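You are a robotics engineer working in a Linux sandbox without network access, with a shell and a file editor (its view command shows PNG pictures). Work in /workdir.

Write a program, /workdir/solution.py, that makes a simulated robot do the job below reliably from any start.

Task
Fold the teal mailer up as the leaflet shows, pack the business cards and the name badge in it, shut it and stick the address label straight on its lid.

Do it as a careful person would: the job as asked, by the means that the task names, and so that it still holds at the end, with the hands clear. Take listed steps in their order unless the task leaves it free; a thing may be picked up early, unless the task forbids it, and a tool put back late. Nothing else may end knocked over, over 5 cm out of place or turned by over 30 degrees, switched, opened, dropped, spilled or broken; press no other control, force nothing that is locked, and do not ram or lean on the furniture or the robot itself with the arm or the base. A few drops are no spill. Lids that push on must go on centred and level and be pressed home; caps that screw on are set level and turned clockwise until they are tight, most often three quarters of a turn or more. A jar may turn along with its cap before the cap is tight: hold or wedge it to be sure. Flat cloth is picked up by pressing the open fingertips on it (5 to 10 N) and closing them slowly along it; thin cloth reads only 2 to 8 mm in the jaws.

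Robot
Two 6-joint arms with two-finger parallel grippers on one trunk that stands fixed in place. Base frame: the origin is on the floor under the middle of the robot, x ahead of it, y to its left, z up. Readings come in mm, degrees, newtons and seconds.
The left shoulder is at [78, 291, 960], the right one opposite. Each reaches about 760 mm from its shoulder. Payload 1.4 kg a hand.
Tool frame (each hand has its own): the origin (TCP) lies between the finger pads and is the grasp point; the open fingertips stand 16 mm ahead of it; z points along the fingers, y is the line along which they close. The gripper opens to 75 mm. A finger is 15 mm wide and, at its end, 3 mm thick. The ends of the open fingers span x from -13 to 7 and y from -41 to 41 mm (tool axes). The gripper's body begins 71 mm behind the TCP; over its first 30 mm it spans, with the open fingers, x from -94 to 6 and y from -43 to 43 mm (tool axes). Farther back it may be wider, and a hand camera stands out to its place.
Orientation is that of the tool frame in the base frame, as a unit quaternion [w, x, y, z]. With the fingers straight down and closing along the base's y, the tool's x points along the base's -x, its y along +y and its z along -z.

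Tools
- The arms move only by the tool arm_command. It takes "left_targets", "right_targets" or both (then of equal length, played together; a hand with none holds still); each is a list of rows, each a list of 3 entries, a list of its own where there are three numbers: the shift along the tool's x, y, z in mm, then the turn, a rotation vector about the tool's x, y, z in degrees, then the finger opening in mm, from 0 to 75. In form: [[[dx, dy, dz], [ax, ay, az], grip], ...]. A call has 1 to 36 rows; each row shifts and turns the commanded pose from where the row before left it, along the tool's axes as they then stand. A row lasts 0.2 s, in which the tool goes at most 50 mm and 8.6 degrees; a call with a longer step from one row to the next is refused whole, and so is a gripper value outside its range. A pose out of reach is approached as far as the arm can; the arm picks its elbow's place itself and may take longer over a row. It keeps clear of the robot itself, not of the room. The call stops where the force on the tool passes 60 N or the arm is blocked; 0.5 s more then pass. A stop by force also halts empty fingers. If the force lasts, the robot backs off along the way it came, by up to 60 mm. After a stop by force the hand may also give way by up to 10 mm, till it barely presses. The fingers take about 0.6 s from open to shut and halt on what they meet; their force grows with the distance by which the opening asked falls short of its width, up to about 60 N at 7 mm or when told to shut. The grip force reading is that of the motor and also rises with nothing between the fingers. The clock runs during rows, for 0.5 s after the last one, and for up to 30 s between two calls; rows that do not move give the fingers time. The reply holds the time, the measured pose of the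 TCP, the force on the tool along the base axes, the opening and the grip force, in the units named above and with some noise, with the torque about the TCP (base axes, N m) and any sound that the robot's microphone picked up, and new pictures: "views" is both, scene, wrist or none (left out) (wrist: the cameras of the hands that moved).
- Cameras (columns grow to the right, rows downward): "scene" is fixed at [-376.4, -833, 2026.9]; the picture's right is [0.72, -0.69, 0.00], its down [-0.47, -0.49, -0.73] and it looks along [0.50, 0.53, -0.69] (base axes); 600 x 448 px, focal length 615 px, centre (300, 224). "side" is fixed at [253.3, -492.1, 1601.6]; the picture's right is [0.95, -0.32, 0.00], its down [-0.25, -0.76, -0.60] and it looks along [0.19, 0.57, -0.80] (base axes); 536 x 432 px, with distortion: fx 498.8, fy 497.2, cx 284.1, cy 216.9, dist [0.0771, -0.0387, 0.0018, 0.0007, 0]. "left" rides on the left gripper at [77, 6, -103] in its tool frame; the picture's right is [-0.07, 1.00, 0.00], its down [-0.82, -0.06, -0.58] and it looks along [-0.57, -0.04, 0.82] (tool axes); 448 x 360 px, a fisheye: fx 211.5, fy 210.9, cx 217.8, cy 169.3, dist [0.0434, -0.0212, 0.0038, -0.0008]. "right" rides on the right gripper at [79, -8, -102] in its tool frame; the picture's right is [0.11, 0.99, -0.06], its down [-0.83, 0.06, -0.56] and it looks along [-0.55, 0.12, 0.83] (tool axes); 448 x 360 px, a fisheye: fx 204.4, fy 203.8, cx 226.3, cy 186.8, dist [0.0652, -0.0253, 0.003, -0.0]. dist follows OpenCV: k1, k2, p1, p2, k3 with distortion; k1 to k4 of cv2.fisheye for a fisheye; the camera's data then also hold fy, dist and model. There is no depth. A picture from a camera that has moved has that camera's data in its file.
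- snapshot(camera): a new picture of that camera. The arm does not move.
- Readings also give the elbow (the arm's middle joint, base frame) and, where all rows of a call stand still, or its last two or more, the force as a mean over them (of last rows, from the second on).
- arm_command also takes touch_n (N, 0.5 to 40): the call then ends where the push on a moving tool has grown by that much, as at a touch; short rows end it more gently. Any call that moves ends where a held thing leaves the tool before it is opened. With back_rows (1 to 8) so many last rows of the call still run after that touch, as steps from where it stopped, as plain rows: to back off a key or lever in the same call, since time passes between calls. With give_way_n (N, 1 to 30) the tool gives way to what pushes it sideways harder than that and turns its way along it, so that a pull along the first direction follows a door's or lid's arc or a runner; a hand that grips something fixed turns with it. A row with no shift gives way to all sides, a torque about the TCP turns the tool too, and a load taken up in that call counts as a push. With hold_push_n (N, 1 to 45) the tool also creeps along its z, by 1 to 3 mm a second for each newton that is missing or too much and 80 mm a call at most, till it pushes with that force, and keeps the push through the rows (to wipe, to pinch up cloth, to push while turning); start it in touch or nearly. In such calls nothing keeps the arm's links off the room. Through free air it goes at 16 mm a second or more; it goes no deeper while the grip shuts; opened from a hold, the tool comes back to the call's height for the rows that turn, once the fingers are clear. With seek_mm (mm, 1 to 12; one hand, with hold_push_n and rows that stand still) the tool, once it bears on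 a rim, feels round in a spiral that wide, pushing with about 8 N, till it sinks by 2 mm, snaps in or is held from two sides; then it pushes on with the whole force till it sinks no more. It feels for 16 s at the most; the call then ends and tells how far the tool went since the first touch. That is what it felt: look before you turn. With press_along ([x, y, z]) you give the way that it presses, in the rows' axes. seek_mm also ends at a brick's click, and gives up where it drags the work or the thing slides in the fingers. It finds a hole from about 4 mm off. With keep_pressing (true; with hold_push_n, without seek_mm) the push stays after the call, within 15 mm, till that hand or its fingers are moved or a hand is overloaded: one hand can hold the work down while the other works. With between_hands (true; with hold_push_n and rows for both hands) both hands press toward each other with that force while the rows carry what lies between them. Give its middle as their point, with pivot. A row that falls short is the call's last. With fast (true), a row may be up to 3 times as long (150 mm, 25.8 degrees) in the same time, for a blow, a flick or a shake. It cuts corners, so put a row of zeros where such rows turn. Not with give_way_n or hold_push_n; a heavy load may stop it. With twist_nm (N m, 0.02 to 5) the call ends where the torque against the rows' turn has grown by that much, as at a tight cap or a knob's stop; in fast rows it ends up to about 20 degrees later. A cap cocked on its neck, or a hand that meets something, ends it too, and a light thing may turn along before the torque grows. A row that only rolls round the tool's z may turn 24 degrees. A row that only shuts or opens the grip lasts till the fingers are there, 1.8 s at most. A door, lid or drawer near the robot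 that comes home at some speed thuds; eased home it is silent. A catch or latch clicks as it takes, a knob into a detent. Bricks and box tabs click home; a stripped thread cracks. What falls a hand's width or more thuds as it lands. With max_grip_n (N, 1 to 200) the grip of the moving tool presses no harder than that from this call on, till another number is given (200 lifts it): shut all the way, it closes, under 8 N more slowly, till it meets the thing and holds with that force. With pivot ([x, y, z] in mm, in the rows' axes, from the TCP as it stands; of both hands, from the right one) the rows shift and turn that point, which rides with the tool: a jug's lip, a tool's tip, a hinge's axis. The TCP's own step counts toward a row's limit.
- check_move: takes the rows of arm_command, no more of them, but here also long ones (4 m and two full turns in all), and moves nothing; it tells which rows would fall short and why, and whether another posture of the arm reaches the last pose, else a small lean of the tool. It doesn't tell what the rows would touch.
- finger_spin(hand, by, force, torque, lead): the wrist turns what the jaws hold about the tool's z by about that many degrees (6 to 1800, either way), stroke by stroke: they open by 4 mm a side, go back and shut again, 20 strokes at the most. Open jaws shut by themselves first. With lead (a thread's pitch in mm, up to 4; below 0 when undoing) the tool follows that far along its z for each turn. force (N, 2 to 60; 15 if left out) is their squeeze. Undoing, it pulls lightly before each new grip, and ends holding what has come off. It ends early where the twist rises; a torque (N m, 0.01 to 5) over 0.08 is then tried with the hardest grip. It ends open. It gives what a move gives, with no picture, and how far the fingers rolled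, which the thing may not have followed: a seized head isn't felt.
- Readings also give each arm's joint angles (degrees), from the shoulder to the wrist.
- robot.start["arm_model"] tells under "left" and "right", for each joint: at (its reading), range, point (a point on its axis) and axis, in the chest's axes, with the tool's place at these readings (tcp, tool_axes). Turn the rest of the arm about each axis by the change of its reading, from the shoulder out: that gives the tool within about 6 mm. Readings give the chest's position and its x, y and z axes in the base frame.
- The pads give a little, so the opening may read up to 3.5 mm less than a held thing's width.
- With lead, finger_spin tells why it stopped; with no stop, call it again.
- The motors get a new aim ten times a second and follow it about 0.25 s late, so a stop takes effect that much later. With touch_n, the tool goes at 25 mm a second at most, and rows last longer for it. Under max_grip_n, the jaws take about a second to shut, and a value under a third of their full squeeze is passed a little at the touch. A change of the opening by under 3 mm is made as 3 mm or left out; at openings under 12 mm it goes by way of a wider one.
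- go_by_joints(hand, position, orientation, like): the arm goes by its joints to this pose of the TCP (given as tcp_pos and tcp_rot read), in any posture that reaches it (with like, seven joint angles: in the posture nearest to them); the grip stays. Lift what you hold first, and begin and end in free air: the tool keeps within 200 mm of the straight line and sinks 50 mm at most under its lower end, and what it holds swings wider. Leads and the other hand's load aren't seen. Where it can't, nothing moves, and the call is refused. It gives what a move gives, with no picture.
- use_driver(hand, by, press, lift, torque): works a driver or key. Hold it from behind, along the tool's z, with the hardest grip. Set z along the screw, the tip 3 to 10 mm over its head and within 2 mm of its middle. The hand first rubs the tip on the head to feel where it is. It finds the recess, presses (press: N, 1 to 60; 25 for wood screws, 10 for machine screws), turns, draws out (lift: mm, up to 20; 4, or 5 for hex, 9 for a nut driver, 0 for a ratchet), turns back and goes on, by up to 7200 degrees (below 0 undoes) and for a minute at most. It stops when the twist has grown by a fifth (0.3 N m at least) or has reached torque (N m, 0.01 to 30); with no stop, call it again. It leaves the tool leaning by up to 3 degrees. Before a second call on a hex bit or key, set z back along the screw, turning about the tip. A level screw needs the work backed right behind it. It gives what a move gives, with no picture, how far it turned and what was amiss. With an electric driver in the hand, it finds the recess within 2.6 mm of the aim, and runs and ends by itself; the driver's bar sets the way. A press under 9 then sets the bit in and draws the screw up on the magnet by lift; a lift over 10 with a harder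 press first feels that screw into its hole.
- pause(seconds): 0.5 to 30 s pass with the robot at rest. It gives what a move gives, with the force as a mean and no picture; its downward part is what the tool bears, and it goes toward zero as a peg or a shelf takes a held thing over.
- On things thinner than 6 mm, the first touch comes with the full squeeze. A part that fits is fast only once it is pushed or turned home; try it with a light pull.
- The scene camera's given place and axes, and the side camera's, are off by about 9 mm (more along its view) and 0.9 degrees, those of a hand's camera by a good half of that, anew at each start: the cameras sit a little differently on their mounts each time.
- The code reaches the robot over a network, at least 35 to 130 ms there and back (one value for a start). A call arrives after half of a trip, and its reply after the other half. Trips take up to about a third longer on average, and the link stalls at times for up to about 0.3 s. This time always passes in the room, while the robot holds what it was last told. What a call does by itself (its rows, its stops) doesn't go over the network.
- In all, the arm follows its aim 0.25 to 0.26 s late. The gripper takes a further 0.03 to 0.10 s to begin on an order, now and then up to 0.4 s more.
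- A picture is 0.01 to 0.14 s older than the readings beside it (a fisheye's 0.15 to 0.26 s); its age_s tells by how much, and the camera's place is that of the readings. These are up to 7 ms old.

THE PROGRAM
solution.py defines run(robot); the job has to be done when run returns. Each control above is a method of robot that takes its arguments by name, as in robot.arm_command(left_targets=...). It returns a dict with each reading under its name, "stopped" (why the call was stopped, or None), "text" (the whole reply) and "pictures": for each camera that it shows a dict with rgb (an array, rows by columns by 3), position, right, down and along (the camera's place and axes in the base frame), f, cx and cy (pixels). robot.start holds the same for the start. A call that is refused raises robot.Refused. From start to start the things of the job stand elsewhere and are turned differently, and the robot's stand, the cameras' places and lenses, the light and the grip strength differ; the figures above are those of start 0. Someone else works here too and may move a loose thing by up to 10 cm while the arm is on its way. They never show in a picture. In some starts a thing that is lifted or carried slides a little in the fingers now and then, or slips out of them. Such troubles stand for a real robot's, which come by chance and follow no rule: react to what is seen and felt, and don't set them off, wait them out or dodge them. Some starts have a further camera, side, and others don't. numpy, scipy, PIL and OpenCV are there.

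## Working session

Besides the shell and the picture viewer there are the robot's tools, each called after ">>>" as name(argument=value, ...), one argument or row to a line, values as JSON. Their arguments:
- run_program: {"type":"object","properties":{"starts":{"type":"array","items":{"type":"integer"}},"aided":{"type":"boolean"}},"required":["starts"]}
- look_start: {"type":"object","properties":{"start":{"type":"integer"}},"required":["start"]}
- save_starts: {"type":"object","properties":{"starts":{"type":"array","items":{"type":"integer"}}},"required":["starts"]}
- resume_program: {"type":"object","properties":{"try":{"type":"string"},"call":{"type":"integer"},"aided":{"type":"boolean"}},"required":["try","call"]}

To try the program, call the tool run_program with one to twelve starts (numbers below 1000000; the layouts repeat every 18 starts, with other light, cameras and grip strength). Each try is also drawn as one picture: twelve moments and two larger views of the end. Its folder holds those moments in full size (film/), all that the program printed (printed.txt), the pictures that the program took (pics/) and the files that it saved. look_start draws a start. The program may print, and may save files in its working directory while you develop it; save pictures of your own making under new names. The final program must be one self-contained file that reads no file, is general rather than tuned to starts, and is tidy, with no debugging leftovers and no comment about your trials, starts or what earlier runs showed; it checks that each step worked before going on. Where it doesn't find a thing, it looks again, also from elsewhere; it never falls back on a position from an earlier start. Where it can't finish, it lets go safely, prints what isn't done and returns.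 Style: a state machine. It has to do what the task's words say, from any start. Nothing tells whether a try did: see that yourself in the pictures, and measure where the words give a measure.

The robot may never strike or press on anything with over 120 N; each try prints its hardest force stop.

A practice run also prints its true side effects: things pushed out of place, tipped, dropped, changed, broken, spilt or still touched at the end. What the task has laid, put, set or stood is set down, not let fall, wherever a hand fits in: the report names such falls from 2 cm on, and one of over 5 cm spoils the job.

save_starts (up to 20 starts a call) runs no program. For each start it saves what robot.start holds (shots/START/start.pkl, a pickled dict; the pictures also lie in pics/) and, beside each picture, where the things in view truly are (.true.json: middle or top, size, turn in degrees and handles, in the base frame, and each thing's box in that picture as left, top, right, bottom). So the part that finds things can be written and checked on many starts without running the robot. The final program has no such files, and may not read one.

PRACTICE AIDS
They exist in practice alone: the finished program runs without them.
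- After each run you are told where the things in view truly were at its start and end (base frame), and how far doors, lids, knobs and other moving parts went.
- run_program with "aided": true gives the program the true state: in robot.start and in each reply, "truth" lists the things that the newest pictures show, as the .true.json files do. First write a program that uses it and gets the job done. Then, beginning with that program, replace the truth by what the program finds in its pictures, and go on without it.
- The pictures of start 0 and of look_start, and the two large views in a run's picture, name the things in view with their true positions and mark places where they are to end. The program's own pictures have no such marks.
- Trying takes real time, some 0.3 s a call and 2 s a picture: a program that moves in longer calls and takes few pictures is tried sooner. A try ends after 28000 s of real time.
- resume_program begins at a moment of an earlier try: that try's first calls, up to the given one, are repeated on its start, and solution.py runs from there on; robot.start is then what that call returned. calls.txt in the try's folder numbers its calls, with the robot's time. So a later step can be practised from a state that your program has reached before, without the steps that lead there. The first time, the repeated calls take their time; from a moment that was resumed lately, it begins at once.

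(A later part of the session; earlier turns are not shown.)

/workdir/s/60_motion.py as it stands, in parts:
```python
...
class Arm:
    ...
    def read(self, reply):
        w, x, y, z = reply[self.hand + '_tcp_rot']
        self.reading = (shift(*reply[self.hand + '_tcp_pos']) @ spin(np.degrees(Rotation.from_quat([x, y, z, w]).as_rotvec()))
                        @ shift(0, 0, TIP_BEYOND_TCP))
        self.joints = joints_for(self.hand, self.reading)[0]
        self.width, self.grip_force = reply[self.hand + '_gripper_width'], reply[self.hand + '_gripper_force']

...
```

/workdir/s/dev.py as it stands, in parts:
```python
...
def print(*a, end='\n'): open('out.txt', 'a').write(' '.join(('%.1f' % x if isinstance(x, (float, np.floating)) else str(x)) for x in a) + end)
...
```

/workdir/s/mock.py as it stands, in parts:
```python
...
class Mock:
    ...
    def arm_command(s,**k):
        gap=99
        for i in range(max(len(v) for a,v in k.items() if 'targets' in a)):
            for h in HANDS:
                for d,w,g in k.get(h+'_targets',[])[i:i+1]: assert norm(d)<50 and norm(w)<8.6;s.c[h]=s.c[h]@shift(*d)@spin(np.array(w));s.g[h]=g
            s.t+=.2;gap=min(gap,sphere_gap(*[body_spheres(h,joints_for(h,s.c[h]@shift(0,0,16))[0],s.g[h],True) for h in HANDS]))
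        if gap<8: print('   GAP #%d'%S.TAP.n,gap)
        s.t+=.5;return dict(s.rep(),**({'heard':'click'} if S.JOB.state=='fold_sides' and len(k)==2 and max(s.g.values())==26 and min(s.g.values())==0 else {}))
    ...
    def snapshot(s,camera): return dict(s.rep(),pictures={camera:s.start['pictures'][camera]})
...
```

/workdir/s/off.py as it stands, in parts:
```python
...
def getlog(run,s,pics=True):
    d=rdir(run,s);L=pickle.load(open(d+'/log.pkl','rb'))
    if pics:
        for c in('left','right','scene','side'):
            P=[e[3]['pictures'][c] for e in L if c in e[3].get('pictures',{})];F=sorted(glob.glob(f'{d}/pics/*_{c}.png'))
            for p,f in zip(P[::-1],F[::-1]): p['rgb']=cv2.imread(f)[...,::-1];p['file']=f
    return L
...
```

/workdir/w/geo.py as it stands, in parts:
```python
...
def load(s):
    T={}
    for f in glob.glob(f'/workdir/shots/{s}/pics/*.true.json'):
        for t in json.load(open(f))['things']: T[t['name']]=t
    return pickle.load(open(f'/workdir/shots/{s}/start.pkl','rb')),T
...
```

```bash
cd /workdir/s; cat > /tmp/g.py <<'E'
exec(open('offd.py').read())
for run,s in ((105,6),(105,8)):
    L=getlog(run,s)
    for n,name,k,r,_ in L:
        if 'max_grip_n' in k and n>400 and n<520: print(s,n,k['max_grip_n'],[round(x[2],1) for x in k.get('right_targets',[])][:3], r['right_gripper_width'], r['right_gripper_force'], r['right_tcp_pos'], r.get('heard'))
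    for e in L:
        t=[t for t in e[3].get('truth',[]) if t['name']=='name badge']
        if t: print(s,t[0]); break
E
python3 /tmp/g.py; ls ../runs | tail -12; cat ../runs/10[67]_*/out.txt | cut -c1-250 | head -40
```

```text
6 401 200 [0.0, 0.0] 7.8 57.1 [420.3, -82.1, 799.3] None
6 403 200 [0.0, 0.0] 9.8 57.3 [420.9, -81.2, 798.7] None
6 405 200 [0.0, 0.0] 11.8 56.9 [421.9, -81.2, 798.4] click, click
6 407 200 [0.0] 13.3 56.8 [423.0, -80.7, 798.2] None
6 410 200 [10.2, 10.2, 10.2] 31.6 0.0 [423.3, -79.6, 799.6] None
6 411 200 [31.6, 31.6, 31.6] 31.6 0.0 [400.6, -84.8, 861.0] None
6 413 200 [75.0, 75.0, 75.0] 74.8 0.0 [426.8, -59.6, 1005.8] None
6 414 200 [] 74.8 0.1 [426.8, -59.5, 1005.7] None
6 417 200 [34.0, 34.0, 34.0] 34.3 0.1 [361.9, -78.8, 852.7] None
6 418 200 [34.0] 34.3 0.1 [362.1, -78.8, 850.5] None
6 419 200 [34.0, 34.0, 34.0] 1.4 56.9 [364.8, -41.6, 803.7] None
6 421 200 [] 1.4 56.8 [364.8, -41.6, 803.7] None
6 423 200 [0.0, 0.0, 0.0] 1.4 56.5 [351.7, -58.8, 812.6] None
6 425 200 [] 1.4 57.0 [351.3, -59.3, 812.2] None
6 427 200 [0.0, 0.0, 0.0] 1.4 57.2 [363.0, -45.3, 802.5] None
6 429 200 [] 1.4 57.0 [362.2, -45.0, 802.1] None
6 430 200 [] 1.4 57.5 [362.2, -45.0, 802.1] None
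6 432 200 [0.0, 0.0, 0.0] 26.4 0.0 [358.8, -80.2, 851.2] None
6 434 200 [26.0, 26.0, 26.0] 26.4 0.1 [350.9, -162.8, 890.7] None
6 436 200 [] 26.4 0.1 [350.6, -162.8, 890.5] None
6 438 200 [] 26.4 0.1 [350.7, -162.8, 890.5] None
6 440 200 [] 26.4 0.0 [350.7, -162.8, 890.5] None
6 442 200 [] 26.4 0.1 [350.7, -162.8, 890.5] click, click
6 444 200 [] 26.4 0.0 [350.6, -162.8, 890.5] None
6 447 200 [] 26.4 0.0 [350.6, -162.8, 890.5] None
6 448 200 [] 26.4 0.0 [350.7, -162.8, 890.5] None
6 450 200 [] 26.4 0.2 [350.7, -162.8, 890.5] None
6 451 200 [75.0, 75.0, 75.0] 75.0 0.1 [425.4, -86.3, 1002.1] None
6 454 200 [] 75.0 0.1 [425.4, -86.3, 1002.1] None
6 455 200 [75.0, 75.0, 75.0] 75.0 0.0 [532.0, -402.1, 870.2] None
6 457 200 [75.0, 75.0, 75.0] 75.0 0.0 [493.3, -382.5, 963.6] None
6 459 200 [75.0, 75.0, 75.0] 75.0 0.1 [527.8, -400.2, 866.7] None
6 461 200 [75.0, 75.0, 75.0] 75.0 0.0 [505.5, -440.6, 821.5] None
6 462 200 [75.0] 75.0 0.1 [506.5, -440.8, 821.9] None
6 463 200 [75.0] 75.0 0.1 [507.1, -442.0, 822.3] None
6 466 12 [75.0, 75.0, 75.0] 63.1 0.1 [504.2, -440.8, 774.6] None
6 468 12 [0.0, 0.0, 0.0] 58.6 9.4 [504.3, -440.5, 774.6] None
6 470 12 [0.0, 0.0, 0.0] 58.6 9.4 [498.1, -439.1, 811.7] None
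6 472 200 [] 58.6 9.2 [498.3, -439.2, 812.0] None
6 474 200 [] 58.6 9.2 [498.3, -439.2, 812.0] None
6 475 12 [0.0, 0.0, 0.0] 58.6 9.6 [379.6, -26.6, 852.7] None
6 476 12 [0.0] 58.6 8.8 [382.2, -27.4, 852.1] None
6 477 12 [0.0] 58.6 9.0 [381.9, -26.6, 853.4] None
6 479 12 [0.0, 0.0, 0.0] 58.6 9.0 [402.2, -29.5, 780.2] None
6 481 200 [73.1, 73.1, 73.1] 73.6 0.1 [392.2, -26.8, 856.0] None
6 483 200 [75.0, 75.0, 75.0] 73.6 0.0 [407.6, -76.2, 1018.1] None
6 484 200 [] 73.6 0.1 [407.6, -76.2, 1018.2] None
6 487 200 [] 73.6 0.0 [407.6, -76.2, 1018.2] None
6 488 200 [75.0, 75.0, 75.0] 73.6 0.0 [386.0, 12.6, 878.3] None
6 490 200 [] 73.6 0.0 [386.0, 12.6, 878.3] None
6 491 200 [75.0, 75.0, 75.0] 73.6 0.0 [429.2, -335.3, 869.8] None
6 493 200 [58.2, 58.2, 58.2] 58.6 0.0 [399.3, -341.7, 821.3] None
6 496 12 [58.2, 58.2, 58.2] 42.6 0.1 [396.6, -340.7, 775.1] None
6 498 12 [0.0, 0.0, 0.0] 28.3 8.3 [398.2, -341.1, 775.2] crack
6 500 200 [0.0, 50.3, 50.3] 50.3 0.1 [397.4, -312.9, 830.0] None
6 501 200 [75.0, 75.0, 75.0] 75.0 0.1 [418.4, -91.2, 996.5] None
6 502 200 [] 75.0 0.0 [417.9, -90.0, 996.3] None
6 505 200 [] 75.0 0.1 [417.9, -90.0, 996.2] None
6 506 200 [75.0, 75.0, 75.0] 75.0 0.1 [425.9, -355.8, 861.9] None
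6 508 200 [75.0, 75.0, 75.0] 75.0 0.1 [402.0, -347.8, 956.5] None
6 510 200 [75.0, 75.0, 75.0] 75.0 0.1 [367.2, -240.5, 945.9] None
6 512 200 [75.0, 75.0, 75.0] 75.0 0.1 [347.4, -310.0, 1002.1] None
6 514 200 [75.0, 75.0, 75.0] 75.0 0.1 [371.0, -214.8, 978.0] None
6 516 200 [75.0, 75.0, 75.0] 75.0 0.1 [376.2, -37.3, 1004.0] None
6 517 200 [] 75.0 0.0 [376.2, -37.3, 1004.0] None
6 {'name': 'name badge', 'centre': [403.0, -350.0, 765.0], 'size': [71.0, 36.0, 17.0], 'yaw': 94.0, 'tilt': 0, 'foot_top_z': [757.0, 773.0]}
8 401 200 [31.5, 31.5, 31.5] 31.5 0.1 [379.2, -32.1, 865.8] None
8 403 200 [75.0, 75.0, 75.0] 74.5 0.1 [382.6, 32.6, 1020.3] None
8 404 200 [] 74.5 0.0 [382.6, 32.6, 1020.4] None
8 407 200 [75.0, 75.0, 75.0] 74.5 0.0 [314.0, -378.7, 1034.4] None
8 408 200 [34.0, 34.0, 34.0] 34.6 0.0 [347.7, -40.1, 857.6] None
8 409 200 [34.0] 34.6 0.1 [347.7, -39.5, 855.7] None
8 410 200 [34.0] 34.6 0.1 [347.8, -37.5, 857.4] None
8 411 200 [34.0, 34.0, 34.0] 1.5 56.0 [341.9, -4.0, 808.9] None
8 413 200 [] 1.5 55.8 [341.9, -4.0, 808.9] None
8 415 200 [0.0, 0.0, 0.0] 1.5 55.6 [329.3, -24.9, 822.0] None
8 417 200 [] 1.5 56.3 [328.7, -25.2, 821.4] None
8 419 200 [0.0, 0.0, 0.0] 1.5 55.8 [340.0, -5.2, 806.9] None
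8 421 200 [] 1.5 56.0 [340.5, -5.3, 807.1] None
8 422 200 [] 1.5 56.0 [340.5, -5.3, 807.1] None
8 424 200 [0.0, 0.0, 0.0] 26.2 0.0 [345.8, -39.1, 858.4] None
8 426 200 [26.0, 26.0, 26.0] 26.2 0.1 [354.3, -123.1, 896.7] None
8 428 200 [] 26.2 0.1 [354.3, -123.1, 896.4] None
8 430 200 [] 26.2 0.0 [354.3, -123.1, 896.4] None
8 432 200 [] 26.2 0.1 [354.3, -123.1, 896.4] None
8 434 200 [] 26.2 0.0 [354.3, -123.1, 896.4] None
8 436 200 [] 26.2 0.0 [354.3, -123.1, 896.4] None
8 438 200 [] 26.2 0.0 [354.3, -123.1, 896.4] click, click
8 440 200 [] 26.2 0.0 [354.3, -123.1, 896.4] None
8 443 200 [] 26.2 0.0 [354.3, -123.1, 896.4] None
8 444 200 [] 26.2 0.1 [354.3, -123.1, 896.4] None
8 446 200 [] 26.2 0.1 [354.3, -123.1, 896.4] None
8 447 200 [75.0, 75.0, 75.0] 74.9 0.0 [402.3, -19.7, 992.7] None
8 450 200 [] 74.9 0.0 [402.3, -19.7, 992.7] None
8 451 200 [75.0, 75.0, 75.0] 74.9 0.1 [428.8, -216.4, 864.3] None
8 453 200 [75.0, 75.0, 75.0] 74.9 0.2 [410.0, -241.6, 829.4] None
8 456 12 [75.0, 75.0, 75.0] 57.0 0.0 [407.8, -241.5, 783.1] None
8 458 12 [0.0, 0.0, 0.0] 52.4 8.9 [407.9, -241.3, 783.2] None
8 460 12 [0.0, 0.0, 0.0] 52.4 8.9 [406.5, -240.9, 827.9] None
8 462 200 [] 52.4 8.9 [406.5, -241.4, 827.7] None
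8 464 200 [] 52.4 9.3 [406.5, -241.4, 827.7] None
8 465 12 [0.0, 0.0, 0.0] 52.4 8.5 [369.9, 17.7, 857.5] None
8 466 12 [0.0] 52.4 8.5 [372.5, 20.7, 859.8] None
8 467 12 [0.0] 52.4 8.8 [373.6, 19.3, 859.8] None
8 469 12 [0.0, 0.0, 0.0] 52.4 8.9 [392.9, 19.8, 784.7] None
8 471 200 [67.1, 67.1, 67.1] 66.5 0.1 [382.0, 19.6, 858.2] None
8 473 200 [75.0, 75.0, 75.0] 74.5 0.0 [381.3, -4.3, 1004.1] None
8 474 200 [] 74.5 0.1 [380.9, -4.6, 1004.3] None
8 477 200 [] 74.5 0.1 [380.9, -4.6, 1004.3] None
8 478 200 [75.0, 75.0, 75.0] 74.5 0.1 [358.3, 33.0, 879.2] None
8 480 200 [] 74.5 0.3 [358.3, 32.9, 879.1] None
8 481 200 [75.0, 75.0, 75.0] 74.5 0.1 [536.8, -241.9, 880.6] None
8 483 200 [] 74.5 0.1 [537.1, -241.8, 880.7] None
8 484 200 [75.0, 75.0, 75.0] 74.5 0.0 [540.5, -242.1, 870.1] None
8 486 200 [60.0, 60.0, 60.0] 59.7 0.1 [535.8, -210.9, 819.9] None
8 489 12 [60.0, 60.0, 60.0] 44.8 0.4 [534.6, -210.3, 772.7] None
8 491 12 [0.0, 0.0, 0.0] 29.6 7.8 [535.0, -210.5, 773.1] crack
8 493 200 [0.0, 51.6, 51.6] 51.3 0.1 [535.6, -211.4, 835.0] None
8 494 200 [75.0, 75.0, 75.0] 74.9 0.1 [376.7, -5.0, 1019.5] None
8 495 200 [] 74.9 0.1 [375.3, -4.0, 1019.0] None
8 498 200 [] 74.9 0.0 [375.3, -4.0, 1019.0] None
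8 499 200 [75.0, 75.0, 75.0] 74.9 0.0 [546.7, -242.2, 857.3] None
8 501 200 [75.0, 75.0, 75.0] 74.9 0.0 [513.2, -255.0, 957.1] None
8 503 200 [75.0, 75.0, 75.0] 74.9 0.1 [485.3, -365.7, 894.5] None
8 505 200 [75.0, 75.0, 75.0] 74.9 0.2 [515.3, -270.4, 987.4] None
8 507 200 [75.0, 75.0, 75.0] 74.9 0.1 [505.7, -347.1, 972.6] None
8 509 200 [] 74.9 0.0 [505.7, -347.0, 972.6] None
8 510 200 [75.0, 75.0, 75.0] 74.9 0.1 [377.9, -3.5, 1013.9] None
8 513 200 [] 74.9 0.0 [378.1, -3.6, 1013.8] None
8 514 200 [75.0, 75.0, 75.0] 74.9 0.1 [544.3, -239.7, 859.8] None
8 516 200 [75.0, 75.0, 75.0] 74.9 0.2 [516.3, -253.3, 950.3] None
8 518 200 [75.0, 75.0, 75.0] 74.9 0.0 [465.9, -360.6, 892.6] None
8 {'name': 'name badge', 'centre': [529.0, -214.0, 765.0], 'size': [75.0, 38.0, 16.0], 'yaw': -134.0, 'tilt': 0, 'foot_top_z': [757.0, 773.0]}
106_start6
107_start6
108_start6
109_start11
109_start13
109_start15
109_start17
109_start3
109_start4
110_start17
111_start6
112_start11
   !#503 heard: crack
5 33.7/5/2.1 33.5/4/2.3 32.1/5/2.6 32.1/5/2.6 30.7/6/2.6
#503 t959 pack
#503 t959 real 20 cpu 2
[72.6 36.3 16. ]
1 41>33.5/5/2.3 41>33.5/5/2.3 42>34.1/2/2.3 43>32.9/5/2.4
   !#511 heard: crack
3:32.9/5 4:32.9/5 5:32.9/5 6:32.9/5 7:32.9/5 8:32.9/5 9:32.9/5 10:29.2/7 12:29.2/7 14:26.3/8 17:22.8/10 20:18.2/15
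#516 t983 pack
#516 t983 real 43 cpu 2
```

```bash
cd /workdir/s; cat sh.py | head -30; python3 sh.py 105 6 right 3 2 @403,-350,765,70 492 494 507 509; cat > /workdir/solution.py <<'E'
def run(robot):
    f=open('out.txt','w')
    def g(ws,dz=0,**k):
        r=robot.arm_command(right_targets=[[[0,0,dz],[0,0,0],w] for w in ws],**k)
        return '%.1f/%.1f%s%s'%(r['right_gripper_width'],r['right_gripper_force'],'S' if r['stopped'] else '',r.get('heard') or '')
    def P(*a): f.write(' '.join(map(str,a))+'\n'); f.flush()
    P(robot.start['right_gripper_width'],robot.start['right_tcp_pos'])
    for d in (58,42):
        o=[]
        for k in range(5): g([d]*5,max_grip_n=200); o.append(g([0]*6,max_grip_n=1))
        P('cap1 shut',d,*o); o=[]
    robot.snapshot(camera='right')
    P(g([0]*4,dz=-10)); robot.snapshot(camera='right');P(g([0]*4,dz=10))
    g([60]*4); robot.snapshot(camera='right')
E
```

```text
# sh.py run start cam scale cols crop calls...
from off import *
run,s,cam,sc,cols,crop=sys.argv[1:7];L=getlog(int(run),int(s));C=[]
for a in sys.argv[7:]: C+=list(range(*map(int,a.split(':')))) if ':' in a else [int(a)]
ims=[]
for e in L:
    for c,p in e[3].get('pictures',{}).items():
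        if e[0] in C and (c==cam or cam=='hand' and c in HANDS):
            im=p['rgb']
            if crop[0]=='@':
                *xyz,r=map(float,crop[1:].split(','));q=np.array([p['right'],p['down'],p['along']])@(np.array(xyz)-p['position']);u=Camera(p).project(np.array(xyz)) if c in HANDS else q[:2]/q[2]*p['f']+[p['cx'],p['cy']];r*=p['f']/norm(q);im=cv2.resize(cv2.getRectSubPix(np.ascontiguousarray(im),(int(2*r),int(1.6*r)),tuple(u)),(200,160),interpolation=cv2.INTER_CUBIC)
            elif crop!='-': x0,y0,x1,y1=map(int,crop.split(','));im=im[y0:y1,x0:x1]
            im=np.uint8(255*(im/max(np.percentile(im,99.5),1)).clip(0,1)**.7)
            im=cv2.resize(im,None,fx=float(sc),fy=float(sc),interpolation=cv2.INTER_CUBIC);cv2.putText(im,str(e[0]),(2,12),0,.45,(255,255,0));ims.append(im)
tile(ims,int(cols))
```

View /workdir/w/a.png

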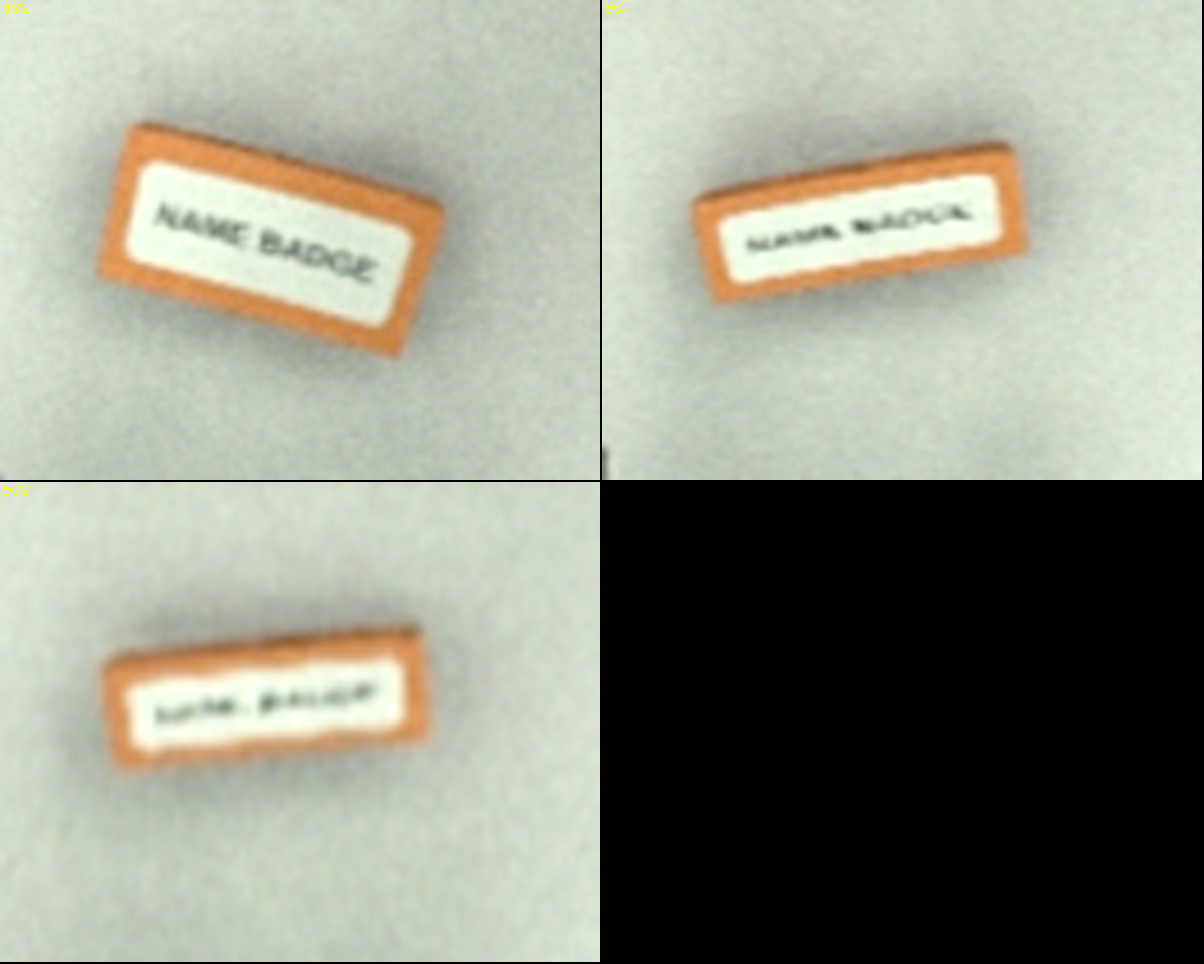

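>>> resume_program(
  try="105_start6",
  call=496,
)

```text
start 6: the program ran to its end; ended at 996 s after 26 calls; force stops 0; side effects: post badge broken; picture: runs/113_start6/film.png
truly, at the start (base frame, mm): teal mailer middle [439.0, -60.0, 758.0], turned -130.0 degrees; business cards middle [591.0, -393.0, 766.0], turned -166.0 degrees; teal mailer inside top [442.0, -62.0, 759.0], turned -130.0 degrees; name badge middle [403.0, -350.0, 765.0], turned 94.0 degrees; address label middle [585.0, 241.0, 832.0], turned -94.0 degrees; teal mailer front wall middle [375.0, -5.0, 758.0], turned to 0.0 degrees (shut 90.0, open 0.0); teal mailer right inner wall middle [315.0, -206.0, 758.0], turned to 0.0 degrees (shut 90.0, open 0.0); teal mailer right wall top middle [335.0, -183.0, 758.0], turned to 0.0 degrees (shut 90.0, open 0.0); teal mailer right front ear middle [297.0, -100.0, 758.0], turned to -0.0 degrees (shut 90.0, open 0.0); teal mailer right outer wall middle [355.0, -159.0, 758.0], turned to 0.0 degrees (shut 90.0, open 0.0); teal mailer right back ear middle [423.0, -206.0, 758.0], turned to 0.0 degrees (shut 90.0, open 0.0); teal mailer left front ear middle [455.0, 87.0, 758.0], turned to -0.0 degrees (shut 90.0, open 0.0); teal mailer right lid wing middle [494.0, -255.0, 758.0], turned to 0.0 degrees (shut 90.0, open 0.0); teal mailer left outer wall middle [523.0, 40.0, 758.0], turned to 0.0 degrees (shut 90.0, open 0.0); teal mailer back wall middle [503.0, -114.0, 758.0], turned to -0.0 degrees (shut 90.0, open 0.0); teal mailer left wall top middle [543.0, 64.0, 758.0], turned to 0.0 degrees (shut 90.0, open 0.0)
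truly, at the end (base frame, mm): teal mailer middle [414.0, 4.0, 758.0], turned -95.0 degrees; business cards middle [411.0, -33.0, 768.0], turned 175.0 degrees; teal mailer inside top [418.0, 4.0, 759.0], turned -95.0 degrees; name badge middle [402.0, -348.0, 765.0], turned 94.0 degrees; address label middle [585.0, 241.0, 832.0], turned -94.0 degrees; name slat middle [368.0, -584.0, 773.0], turned -103.0 degrees; teal mailer right outer wall middle [405.0, -96.0, 787.0], turned to 89.6 degrees (shut 90.0, open 0.0); teal mailer right back ear middle [437.0, -97.0, 785.0], turned to 89.5 degrees (shut 90.0, open 0.0); slat holder middle [386.0, -588.0, 763.0], turned -103.0 degrees; teal mailer right inner wall middle [406.0, -91.0, 787.0], turned to 83.6 degrees (shut 90.0, open 0.0); teal mailer right wall top middle [405.0, -94.0, 815.0], turned to 95.6 degrees (shut 90.0, open 0.0); name slat middle [403.0, -592.0, 773.0], turned -103.0 degrees; teal mailer right lid wing middle [461.0, -115.0, 871.0], turned to 0.1 degrees (shut 90.0, open 0.0); name slat middle [438.0, -600.0, 773.0], turned -103.0 degrees; name slat middle [473.0, -608.0, 773.0], turned -103.0 degrees; teal mailer back wall middle [470.0, -1.0, 787.0], turned to 89.1 degrees (shut 90.0, open 0.0)
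truly, parts that move: teal mailer front wall turns from 90 (shut) to 0 (open) degrees: 0 at the start, 0 to 89.1 on the way, 89.1 at the end; teal mailer right inner wall turns from 90 (shut) to 0 (open) degrees: 0 at the start, 0 to 83.6 on the way, 83.6 at the end; teal mailer right wall top turns from 90 (shut) to 0 (open) degrees: 0 at the start, 0 to 95.6 on the way, 95.6 at the end; teal mailer right front ear turns from 90 (shut) to 0 (open) degrees: -0 at the start, -0 to 89.5 on the way, 89.5 at the end; teal mailer right outer wall turns from 90 (shut) to 0 (open) degrees: 0 at the start, 0 to 89.6 on the way, 89.6 at the end; teal mailer right back ear turns from 90 (shut) to 0 (open) degrees: 0 at the start, 0 to 89.5 on the way, 89.5 at the end; teal mailer left front ear turns from 90 (shut) to 0 (open) degrees: -0 at the start, -0 to 89.5 on the way, 89.5 at the end; teal mailer right lid wing turns from 90 (shut) to 0 (open) degrees: 0 at the start, 0 to 0.1 on the way, 0.1 at the end
```

```bash
cd /workdir; cat runs/113_start*/out.txt; ls runs/113_start6/pics
```

```text
42.6 [397.0, -340.8, 775.1]
cap1 shut 58 34.5/4.6 34.8/2.5 33.7/5.0 33.5/5.4 34.1/2.7
cap1 shut 42 33.7/4.1 33.5/5.1 23.9/0.3crack 21.4/5.6 21.3/5.1
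21.3/5.7
21.3/5.1
573_right.json
573_right.png
575_right.json
575_right.png
578_right.json
578_right.png
```

```bash
cd /workdir/s; cat > /workdir/solution.py <<'E'
import numpy as np
from scipy.spatial.transform import Rotation
def run(robot):
    f=open('out.txt','w')
    w,x,y,z=robot.start['right_tcp_rot'];R=Rotation.from_quat([x,y,z,w]).as_matrix()
    al=R[:,2]*[1,1,0];al/=np.linalg.norm(al)
    def g(ws,d=(0,0,0),**k):
        r=robot.arm_command(right_targets=[[list(map(float,d)),[0,0,0],w] for w in ws],**k)
        g.p=r['right_tcp_pos']
        return '%.1f/%.1f%s%s'%(r['right_gripper_width'],r['right_gripper_force'],'S' if r['stopped'] else '',r.get('heard') or '')
    def P(*a): f.write(' '.join(map(str,a))+'\n'); f.flush()
    P(robot.start['right_gripper_width'],robot.start['right_tcp_pos'],R[:,2].round(2),R[:,1].round(2))
    cur=np.zeros(3)
    for a,u in ((28,0),(-24,0),(0,5),(0,9),(14,0),(0,-4),(0,0)):
        t=al*a+[0,0,u]
        g([56]*3,max_grip_n=200);g([56]*3,d=R.T@[0,0,10]);g([56]*3,d=R.T@(t-cur)/3);g([56]*3,d=R.T@[0,0,-10]);cur=t
        o=[]
        for k in range(2): g([56]*4,max_grip_n=200); o.append(g([0]*6,max_grip_n=1))
        P(a,u,g.p,*o); robot.snapshot(camera='right')
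    g([60]*4)
E
```

```text
(no output)
```

>>> resume_program(
  try="105_start6",
  call=496,
)

```text
start 6: the program ran to its end; ended at 1058 s after 64 calls; force stops 0; side effects: post badge broken; picture: runs/114_start6/film.png
truly, at the start (base frame, mm): teal mailer middle [439.0, -60.0, 758.0], turned -130.0 degrees; business cards middle [591.0, -393.0, 766.0], turned -166.0 degrees; teal mailer inside top [442.0, -62.0, 759.0], turned -130.0 degrees; name badge middle [403.0, -350.0, 765.0], turned 94.0 degrees; address label middle [585.0, 241.0, 832.0], turned -94.0 degrees; teal mailer front wall middle [375.0, -5.0, 758.0], turned to 0.0 degrees (shut 90.0, open 0.0); teal mailer right inner wall middle [315.0, -206.0, 758.0], turned to 0.0 degrees (shut 90.0, open 0.0); teal mailer right wall top middle [335.0, -183.0, 758.0], turned to 0.0 degrees (shut 90.0, open 0.0); teal mailer right front ear middle [297.0, -100.0, 758.0], turned to -0.0 degrees (shut 90.0, open 0.0); teal mailer right outer wall middle [355.0, -159.0, 758.0], turned to 0.0 degrees (shut 90.0, open 0.0); teal mailer right back ear middle [423.0, -206.0, 758.0], turned to 0.0 degrees (shut 90.0, open 0.0); teal mailer left front ear middle [455.0, 87.0, 758.0], turned to -0.0 degrees (shut 90.0, open 0.0); teal mailer right lid wing middle [494.0, -255.0, 758.0], turned to 0.0 degrees (shut 90.0, open 0.0); teal mailer left outer wall middle [523.0, 40.0, 758.0], turned to 0.0 degrees (shut 90.0, open 0.0); teal mailer back wall middle [503.0, -114.0, 758.0], turned to -0.0 degrees (shut 90.0, open 0.0); teal mailer left wall top middle [543.0, 64.0, 758.0], turned to 0.0 degrees (shut 90.0, open 0.0)
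truly, at the end (base frame, mm): teal mailer middle [414.0, 4.0, 758.0], turned -95.0 degrees; business cards middle [411.0, -33.0, 768.0], turned 175.0 degrees; teal mailer inside top [418.0, 4.0, 759.0], turned -95.0 degrees; name badge middle [400.0, -351.0, 765.0], turned 94.0 degrees; address label middle [585.0, 241.0, 832.0], turned -94.0 degrees; name slat middle [368.0, -584.0, 773.0], turned -103.0 degrees; teal mailer right outer wall middle [405.0, -96.0, 787.0], turned to 89.6 degrees (shut 90.0, open 0.0); slat holder middle [386.0, -588.0, 763.0], turned -103.0 degrees; teal mailer right back ear middle [437.0, -97.0, 785.0], turned to 89.5 degrees (shut 90.0, open 0.0); name slat middle [403.0, -592.0, 773.0], turned -103.0 degrees; teal mailer right inner wall middle [406.0, -91.0, 787.0], turned to 83.6 degrees (shut 90.0, open 0.0); teal mailer right wall top middle [405.0, -94.0, 815.0], turned to 95.6 degrees (shut 90.0, open 0.0); teal mailer right lid wing middle [461.0, -115.0, 871.0], turned to 0.1 degrees (shut 90.0, open 0.0); name slat middle [438.0, -600.0, 773.0], turned -103.0 degrees; name slat middle [473.0, -608.0, 773.0], turned -103.0 degrees; teal mailer back wall middle [470.0, -1.0, 787.0], turned to 89.1 degrees (shut 90.0, open 0.0)
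truly, parts that move: teal mailer front wall turns from 90 (shut) to 0 (open) degrees: 0 at the start, 0 to 0 on the way, 0 at the end; teal mailer right inner wall turns from 90 (shut) to 0 (open) degrees: 0 at the start, 0 to 83.6 on the way, 83.6 at the end; teal mailer right wall top turns from 90 (shut) to 0 (open) degrees: 0 at the start, 0 to 95.6 on the way, 95.6 at the end; teal mailer right front ear turns from 90 (shut) to 0 (open) degrees: -0 at the start, -0 to -0 on the way, -0 at the end; teal mailer right outer wall turns from 90 (shut) to 0 (open) degrees: 0 at the start, 0 to 89.6 on the way, 89.6 at the end; teal mailer right back ear turns from 90 (shut) to 0 (open) degrees: 0 at the start, 0 to 89.5 on the way, 89.5 at the end; teal mailer left front ear turns from 90 (shut) to 0 (open) degrees: -0 at the start, -0 to -0 on the way, -0 at the end; teal mailer right lid wing turns from 90 (shut) to 0 (open) degrees: 0 at the start, 0 to 0.1 on the way, 0.1 at the end
```

```bash
cd /workdir; cat runs/114_start*/out.txt
```

```text
42.6 [397.0, -340.8, 775.1] [ 0.03 -0.6  -0.8 ] [ 0.99  0.11 -0.04]
28 0 [398.9, -369.1, 775.8] 34.5/4.8 34.8/2.1
-24 0 [396.7, -317.0, 774.7] 25.7/1.0crack 19.9/4.8
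0 5 [397.3, -340.6, 780.3] 20.3/1.8 20.5/0.6
0 9 [397.1, -341.3, 784.3] 19.2/3.5 18.5/4.6
14 0 [398.9, -355.5, 775.2] 17.8/5.3 17.7/5.5
0 -4 [400.2, -340.9, 773.7] 17.3/3.7 17.8/2.4
0 0 [397.4, -340.6, 775.1] 17.4/3.8 17.7/1.1
```

```bash
cd /workdir/s; cat > /tmp/g.py <<'E'
import pickle,glob,numpy as np
from scipy.spatial.transform import Rotation
for d in sorted(glob.glob('/workdir/runs/*/log.pkl')):
    if int(d.split('/')[-2][:3])<55: continue
    try: L=pickle.load(open(d,'rb'))
    except Exception as e: continue
    B=None;held=False;o=[]
    for e in L:
        r=e[3]
        for t in r.get('truth',[]):
            if t['name']=='name badge' and not held: B=t
        if 'right_gripper_width' not in r or B is None: continue
        h=20<r['right_gripper_width']<42 and r['right_gripper_force']>2.5 and np.linalg.norm(np.subtract(r['right_tcp_pos'],B['centre']))<45
        if h and not held:
            w,x,y,z=r['right_tcp_rot'];R=Rotation.from_quat([x,y,z,w]).as_matrix()
            o.append('#%d w%d %.1f/%.1f t%d%s'%(e[0],B['size'][1],r['right_gripper_width'],r['right_gripper_force'],np.degrees(np.arccos(-R[2,2])),r.get('heard') or ''))
        held=h
    if o: print(d.split('/')[-2].replace('_start','_'),' | '.join(o[:3]))
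E
python3 /tmp/g.py
```

```text
062_4 #572 w37 32.4/13.3 t35 | #578 w37 32.4/13.0 t35
063_12 #151 w35 34.6/8.1 t20 | #153 w35 34.6/8.5 t19 | #392 w35 34.3/13.2 t35
063_16 #181 w36 35.0/12.7 t17 | #183 w36 35.0/13.3 t18
065_10 #181 w36 35.5/14.5 t17 | #185 w36 35.5/14.0 t19
065_13 #155 w35 34.6/7.9 t21 | #159 w35 34.6/8.7 t20 | #210 w35 34.1/12.6 t19
065_16 #178 w36 35.0/13.7 t18 | #184 w36 35.0/13.1 t17
066_10 #190 w36 35.5/13.6 t17 | #193 w36 35.5/14.2 t18
066_13 #184 w35 34.4/8.7 t21 | #187 w35 34.4/9.2 t20
066_16 #171 w36 35.0/12.8 t18 | #175 w36 35.0/13.2 t18
070_13 #180 w35 34.4/9.0 t21 | #182 w35 34.4/8.6 t19
070_16 #164 w36 35.0/13.0 t17 | #166 w36 35.0/12.6 t17
074_10 #187 w36 35.5/9.7 t17 | #189 w36 35.5/9.6 t18
074_13 #181 w35 34.4/9.4 t21 | #183 w35 34.4/9.4 t20 | #215 w35 34.6/8.6 t19
074_16 #163 w36 35.0/13.3 t17 | #165 w36 35.0/13.0 t18
079_5 #444 w33 31.4/9.8 t22 | #446 w33 31.4/9.1 t22 | #457 w33 31.0/9.8 t38
083_0 #176 w37 36.1/8.3 t22 | #178 w37 36.1/8.5 t19
083_12 #152 w35 34.6/8.0 t20 | #154 w35 34.6/8.3 t19
083_13 #184 w35 34.4/9.5 t21 | #186 w35 34.4/9.2 t19 | #223 w35 34.1/13.9 t20
083_16 #161 w36 35.4/7.4 t18 | #163 w36 35.4/7.4 t17
083_4 #152 w37 36.3/8.5 t21
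086_13 #186 w35 34.4/9.4 t22
087_0 #177 w37 36.0/10.1 t22 | #179 w37 36.0/9.7 t20
087_13 #184 w35 34.4/9.3 t21 | #186 w35 34.4/8.9 t19
087_16 #162 w36 35.0/13.4 t17 | #164 w36 35.0/13.7 t17
090_12 #151 w35 34.4/12.8 t20 | #153 w35 34.4/12.5 t20
090_16 #163 w36 35.0/13.4 t17 | #165 w36 35.0/13.6 t17
090_5 #407 w33 32.3/8.4 t22 | #409 w33 32.3/8.5 t22 | #420 w33 31.4/9.1 t38
098_0 #173 w37 36.1/8.1 t21 | #175 w37 36.1/8.4 t19 | #516 w37 35.8/15.4 t36
098_12 #152 w35 34.4/12.7 t21 | #154 w35 34.4/13.4 t19 | #500 w35 34.3/13.6 t36
098_16 #162 w36 35.0/12.9 t17 | #164 w36 35.0/13.2 t17 | #454 w36 35.0/13.4 t33
099_1 #455 w37 36.7/16.2 t37 | #457 w37 36.7/16.2 t36 | #461 w37 36.7/16.0 t38
099_14 #452 w38 37.4/12.7 t33 | #454 w38 37.4/12.3 t33 | #458 w38 37.4/12.0 t31
099_3 #179 w34 32.7/11.5 t21 | #181 w34 32.7/11.2 t20
099_4 #151 w37 36.1/11.7 t19 | #153 w37 36.1/11.8 t19 | #514 w37 36.3/11.2 t19
099_9 #237 w37 36.7/9.1 t20 | #239 w37 36.7/9.3 t20
105_10 #500 w36 35.5/14.3 t33 | #504 w36 35.5/13.6 t33 | #508 w36 35.5/14.0 t38
105_2 #174 w34 33.0/14.7 t21 | #178 w34 33.0/14.7 t20 | #269 w34 33.0/13.0 t20
105_5 #587 w33 31.4/9.8 t22 | #591 w33 31.4/9.1 t22 | #607 w33 31.0/9.6 t39
105_6 #498 w36 28.3/8.3 t36crack
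105_7 #241 w38 36.3/10.0 t39 | #245 w38 36.3/9.8 t35 | #531 w38 36.0/9.7 t34
105_8 #491 w38 29.6/7.8 t3crack
108_6 #494 w36 35.1/2.7 t36 | #498 w36 33.0/6.0 t36 | #502 w36 33.0/5.7 t36
109_13 #186 w35 34.8/3.5 t21
109_15 #541 w36 36.1/3.6 t37 | #543 w36 36.1/3.8 t37 | #547 w36 36.1/4.1 t38
109_17 #207 w39 38.5/2.6 t46 | #210 w39 37.0/46.3 t46 | #395 w39 37.0/46.6 t38
109_3 #439 w34 33.5/3.7 t1 | #441 w34 33.5/3.5 t1 | #452 w34 33.5/3.4 t36
```

```bash
cd /workdir/s; cat > /workdir/solution.py <<'E'
import numpy as np
def run(robot):
    f=open('out.txt','w')
    def g(ws,d=(0,0,0),**k):
        r=robot.arm_command(right_targets=[[list(map(float,d)),[0,0,0],float(w)] for w in ws],**k)
        dt=r['time_s']-g.t; g.t=r['time_s']; g.dt=dt
        return '%.1f/%.0f%s%s'%(r['right_gripper_width'],r['right_gripper_force'],'S' if r['stopped'] else '',r.get('heard') or '')
    g.t=0
    def P(*a): f.write(' '.join(map(str,a))+'\n'); f.flush()
    for cap in (200,1):
        o=[]
        for w in np.arange(39.3,34.4,-.3):
            a=g([46],max_grip_n=200);b=g([w],max_grip_n=cap);t=g.dt;c=g([w]*3)
            o.append('%.1f:%s>%s(%.1f)%s'%(w,a[:4],b,t,'>'+c if c[:4]!=b[:4] or 'S' in c else ''))
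        P(cap,*o)
    g([60]*4)
E
```

```text
(no output)
```

>>> resume_program(
  try="109_start17",
  call=393,
)

```text
start 17: the program ran to its end; ended at 1010 s after 103 calls; force stops 0; side effects: the hand isn't clear of post badge; picture: runs/115_start17/film.png
truly, at the start (base frame, mm): teal mailer middle [468.0, -237.0, 748.0], turned -114.0 degrees; business cards middle [374.0, -532.0, 756.0], turned 155.0 degrees; teal mailer inside top [472.0, -239.0, 749.0], turned -114.0 degrees; name badge middle [618.0, -514.0, 755.0], turned 102.0 degrees; address label middle [693.0, 33.0, 822.0], turned -90.0 degrees; name slat middle [343.0, -700.0, 764.0], turned -105.0 degrees; teal mailer left front ear middle [443.0, -92.0, 748.0], turned to -0.0 degrees (shut 90.0, open 0.0); name slat middle [380.0, -710.0, 764.0], turned -105.0 degrees; name slat middle [416.0, -719.0, 764.0], turned -105.0 degrees; teal mailer front wall middle [392.0, -203.0, 748.0], turned to 0.0 degrees (shut 90.0, open 0.0); slat holder middle [434.0, -724.0, 754.0], turned -105.0 degrees; teal mailer left outer wall middle [521.0, -119.0, 748.0], turned to 0.0 degrees (shut 90.0, open 0.0); teal mailer left wall top middle [534.0, -90.0, 748.0], turned to 0.0 degrees (shut 90.0, open 0.0); name slat middle [453.0, -729.0, 764.0], turned -105.0 degrees; teal mailer left inner wall middle [547.0, -62.0, 748.0], turned to 0.0 degrees (shut 90.0, open 0.0); teal mailer right inner wall middle [389.0, -413.0, 748.0], turned to 0.0 degrees (shut 90.0, open 0.0)
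truly, at the end (base frame, mm): teal mailer middle [481.0, -40.0, 748.0], turned -98.0 degrees; business cards middle [481.0, -72.0, 758.0], turned 172.0 degrees; teal mailer inside top [485.0, -40.0, 749.0], turned -98.0 degrees; name badge middle [526.0, -532.0, 755.0], turned 153.0 degrees; address label middle [693.0, 33.0, 822.0], turned -90.0 degrees; name slat middle [453.0, -729.0, 764.0], turned -105.0 degrees; name slat middle [489.0, -738.0, 764.0], turned -105.0 degrees; slat holder middle [434.0, -724.0, 754.0], turned -105.0 degrees; name slat middle [416.0, -719.0, 764.0], turned -105.0 degrees; name slat middle [526.0, -748.0, 764.0], turned -105.0 degrees; name slat middle [380.0, -710.0, 764.0], turned -105.0 degrees; name slat middle [343.0, -700.0, 764.0], turned -105.0 degrees; teal mailer right lid wing middle [518.0, -161.0, 861.0], turned to 0.2 degrees (shut 90.0, open 0.0); teal mailer right outer wall middle [466.0, -140.0, 777.0], turned to 89.6 degrees (shut 90.0, open 0.0); teal mailer right wall top middle [467.0, -138.0, 806.0], turned to 95.7 degrees (shut 90.0, open 0.0); teal mailer right inner wall middle [467.0, -135.0, 777.0], turned to 83.6 degrees (shut 90.0, open 0.0)
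truly, parts that move: teal mailer left front ear turns from 90 (shut) to 0 (open) degrees: -0 at the start, -0 to -0 on the way, -0 at the end; teal mailer front wall turns from 90 (shut) to 0 (open) degrees: 0 at the start, 0 to 0 on the way, 0 at the end; teal mailer left outer wall turns from 90 (shut) to 0 (open) degrees: 0 at the start, 0 to 0 on the way, 0 at the end; teal mailer left wall top turns from 90 (shut) to 0 (open) degrees: 0 at the start, 0 to 0 on the way, 0 at the end; teal mailer left inner wall turns from 90 (shut) to 0 (open) degrees: 0 at the start, 0 to 0 on the way, 0 at the end; teal mailer right inner wall turns from 90 (shut) to 0 (open) degrees: 0 at the start, 0 to 83.6 on the way, 83.6 at the end; teal mailer right lid wing turns from 90 (shut) to 0 (open) degrees: 0.2 at the start, 0.2 to 0.2 on the way, 0.2 at the end; teal mailer right outer wall turns from 90 (shut) to 0 (open) degrees: 89.6 at the start, 89.6 to 89.6 on the way, 89.6 at the end
```

```bash
cd /workdir; cat runs/115_start*/out.txt
```

```text
200 39.3:46.0>39.0/0(0.9) 39.0:46.0>39.0/0(0.8) 38.7:46.0>39.0/0(5.5) 38.4:45.8>39.0/1(0.8) 38.1:46.0>38.5/4(1.0) 37.8:45.5>38.5/5(0.9) 37.5:45.5>38.5/6(0.8) 37.2:45.5>38.2/10(1.6) 36.9:46.2>38.0/14(1.1) 36.6:46.0>38.0/14(1.2) 36.3:46.0>38.0/15(0.9) 36.0:46.0>37.8/18(1.0) 35.7:46.0>37.8/19(1.1) 35.4:45.8>37.8/19(1.1) 35.1:46.0>37.8/24(1.0) 34.8:45.8>37.8/24(0.9) 34.5:45.8>37.5/28(1.2)
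1 39.3:45.5>38.8/1(0.9) 39.0:45.8>38.2/8(0.9) 38.7:46.2>38.5/6(1.2) 38.4:46.2>38.5/6(0.9) 38.1:46.5>38.5/5(1.0) 37.8:46.5>38.5/5(1.2)>38.5/5S 37.5:46.2>38.5/6(0.9) 37.2:45.5>38.8/1(1.3) 36.9:45.8>38.2/8(1.0)>38.5/6 36.6:46.5>38.5/5(1.1) 36.3:45.5>38.2/16(1.1)>38.5/5 36.0:46.5>38.5/5(1.9) 35.7:45.5>38.2/9(1.0)>38.5/5 35.4:46.5>38.5/5(1.1) 35.1:45.5>38.8/1(1.2) 34.8:45.8>38.2/19(1.1)>38.5/5 34.5:46.5>38.5/5(1.9)
```

```bash
cd /workdir/s; cat > /workdir/solution.py <<'E'
import numpy as np
def run(robot):
    f=open('out.txt','w')
    def g(ws,d=(0,0,0),**k):
        r=robot.arm_command(right_targets=[[list(map(float,d)),[0,0,0],float(w)] for w in ws],**k)
        return '%.1f/%.0f%s%s'%(r['right_gripper_width'],r['right_gripper_force'],'S' if r['stopped'] else '',r.get('heard') or '')
    def P(*a): f.write(' '.join(map(str,a))+'\n'); f.flush()
    rig=robot.start['time_s']>600
    for n,w in (((1,37.7),(1,38.1),(5,37.7),(1,37.2)) if rig else ((1,36.9),(1,35.2),(1,35.7),(1,36.5),(1,36.1))):
        o=[]
        for k in range(10):
            a=g([42.4+1.9*k],max_grip_n=200);b=g([w]*n);c=g([w]*3)
            o.append('%s%s'%(b,'>'+c if c[:4]!=b[:4] or 'S' in c else ''))
        P(n,w,':',*o)
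    g([60]*4)
E
```

```text
(no output)
```

>>> resume_program(
  try="109_start17",
  call=393,
)

```text
start 17: the program ran to its end; ended at 1027 s after 121 calls; force stops 0; side effects: the hand isn't clear of post badge; picture: runs/116_start17/film.png
truly, at the start (base frame, mm): teal mailer middle [468.0, -237.0, 748.0], turned -114.0 degrees; business cards middle [374.0, -532.0, 756.0], turned 155.0 degrees; teal mailer inside top [472.0, -239.0, 749.0], turned -114.0 degrees; name badge middle [618.0, -514.0, 755.0], turned 102.0 degrees; address label middle [693.0, 33.0, 822.0], turned -90.0 degrees; name slat middle [343.0, -700.0, 764.0], turned -105.0 degrees; teal mailer left front ear middle [443.0, -92.0, 748.0], turned to -0.0 degrees (shut 90.0, open 0.0); name slat middle [380.0, -710.0, 764.0], turned -105.0 degrees; name slat middle [416.0, -719.0, 764.0], turned -105.0 degrees; teal mailer front wall middle [392.0, -203.0, 748.0], turned to 0.0 degrees (shut 90.0, open 0.0); slat holder middle [434.0, -724.0, 754.0], turned -105.0 degrees; teal mailer left outer wall middle [521.0, -119.0, 748.0], turned to 0.0 degrees (shut 90.0, open 0.0); teal mailer left wall top middle [534.0, -90.0, 748.0], turned to 0.0 degrees (shut 90.0, open 0.0); name slat middle [453.0, -729.0, 764.0], turned -105.0 degrees; teal mailer left inner wall middle [547.0, -62.0, 748.0], turned to 0.0 degrees (shut 90.0, open 0.0); teal mailer right inner wall middle [389.0, -413.0, 748.0], turned to 0.0 degrees (shut 90.0, open 0.0)
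truly, at the end (base frame, mm): teal mailer middle [481.0, -40.0, 748.0], turned -98.0 degrees; business cards middle [481.0, -72.0, 758.0], turned 172.0 degrees; teal mailer inside top [485.0, -40.0, 749.0], turned -98.0 degrees; name badge middle [524.0, -534.0, 755.0], turned 153.0 degrees; address label middle [693.0, 33.0, 822.0], turned -90.0 degrees; name slat middle [453.0, -729.0, 764.0], turned -105.0 degrees; name slat middle [489.0, -738.0, 764.0], turned -105.0 degrees; slat holder middle [434.0, -724.0, 754.0], turned -105.0 degrees; name slat middle [416.0, -719.0, 764.0], turned -105.0 degrees; name slat middle [526.0, -748.0, 764.0], turned -105.0 degrees; name slat middle [380.0, -710.0, 764.0], turned -105.0 degrees; name slat middle [343.0, -700.0, 764.0], turned -105.0 degrees; teal mailer right lid wing middle [518.0, -161.0, 861.0], turned to 0.2 degrees (shut 90.0, open 0.0); teal mailer right outer wall middle [466.0, -140.0, 777.0], turned to 89.6 degrees (shut 90.0, open 0.0); teal mailer right wall top middle [467.0, -138.0, 806.0], turned to 95.7 degrees (shut 90.0, open 0.0); teal mailer right inner wall middle [467.0, -135.0, 777.0], turned to 83.6 degrees (shut 90.0, open 0.0)
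truly, parts that move: teal mailer left front ear turns from 90 (shut) to 0 (open) degrees: -0 at the start, -0 to -0 on the way, -0 at the end; teal mailer front wall turns from 90 (shut) to 0 (open) degrees: 0 at the start, 0 to 0 on the way, 0 at the end; teal mailer left outer wall turns from 90 (shut) to 0 (open) degrees: 0 at the start, 0 to 0 on the way, 0 at the end; teal mailer left wall top turns from 90 (shut) to 0 (open) degrees: 0 at the start, 0 to 0 on the way, 0 at the end; teal mailer left inner wall turns from 90 (shut) to 0 (open) degrees: 0 at the start, 0 to 0 on the way, 0 at the end; teal mailer right inner wall turns from 90 (shut) to 0 (open) degrees: 0 at the start, 0 to 83.6 on the way, 83.6 at the end; teal mailer right lid wing turns from 90 (shut) to 0 (open) degrees: 0.2 at the start, 0.2 to 0.2 on the way, 0.2 at the end; teal mailer right outer wall turns from 90 (shut) to 0 (open) degrees: 89.6 at the start, 89.6 to 89.6 on the way, 89.6 at the end
```

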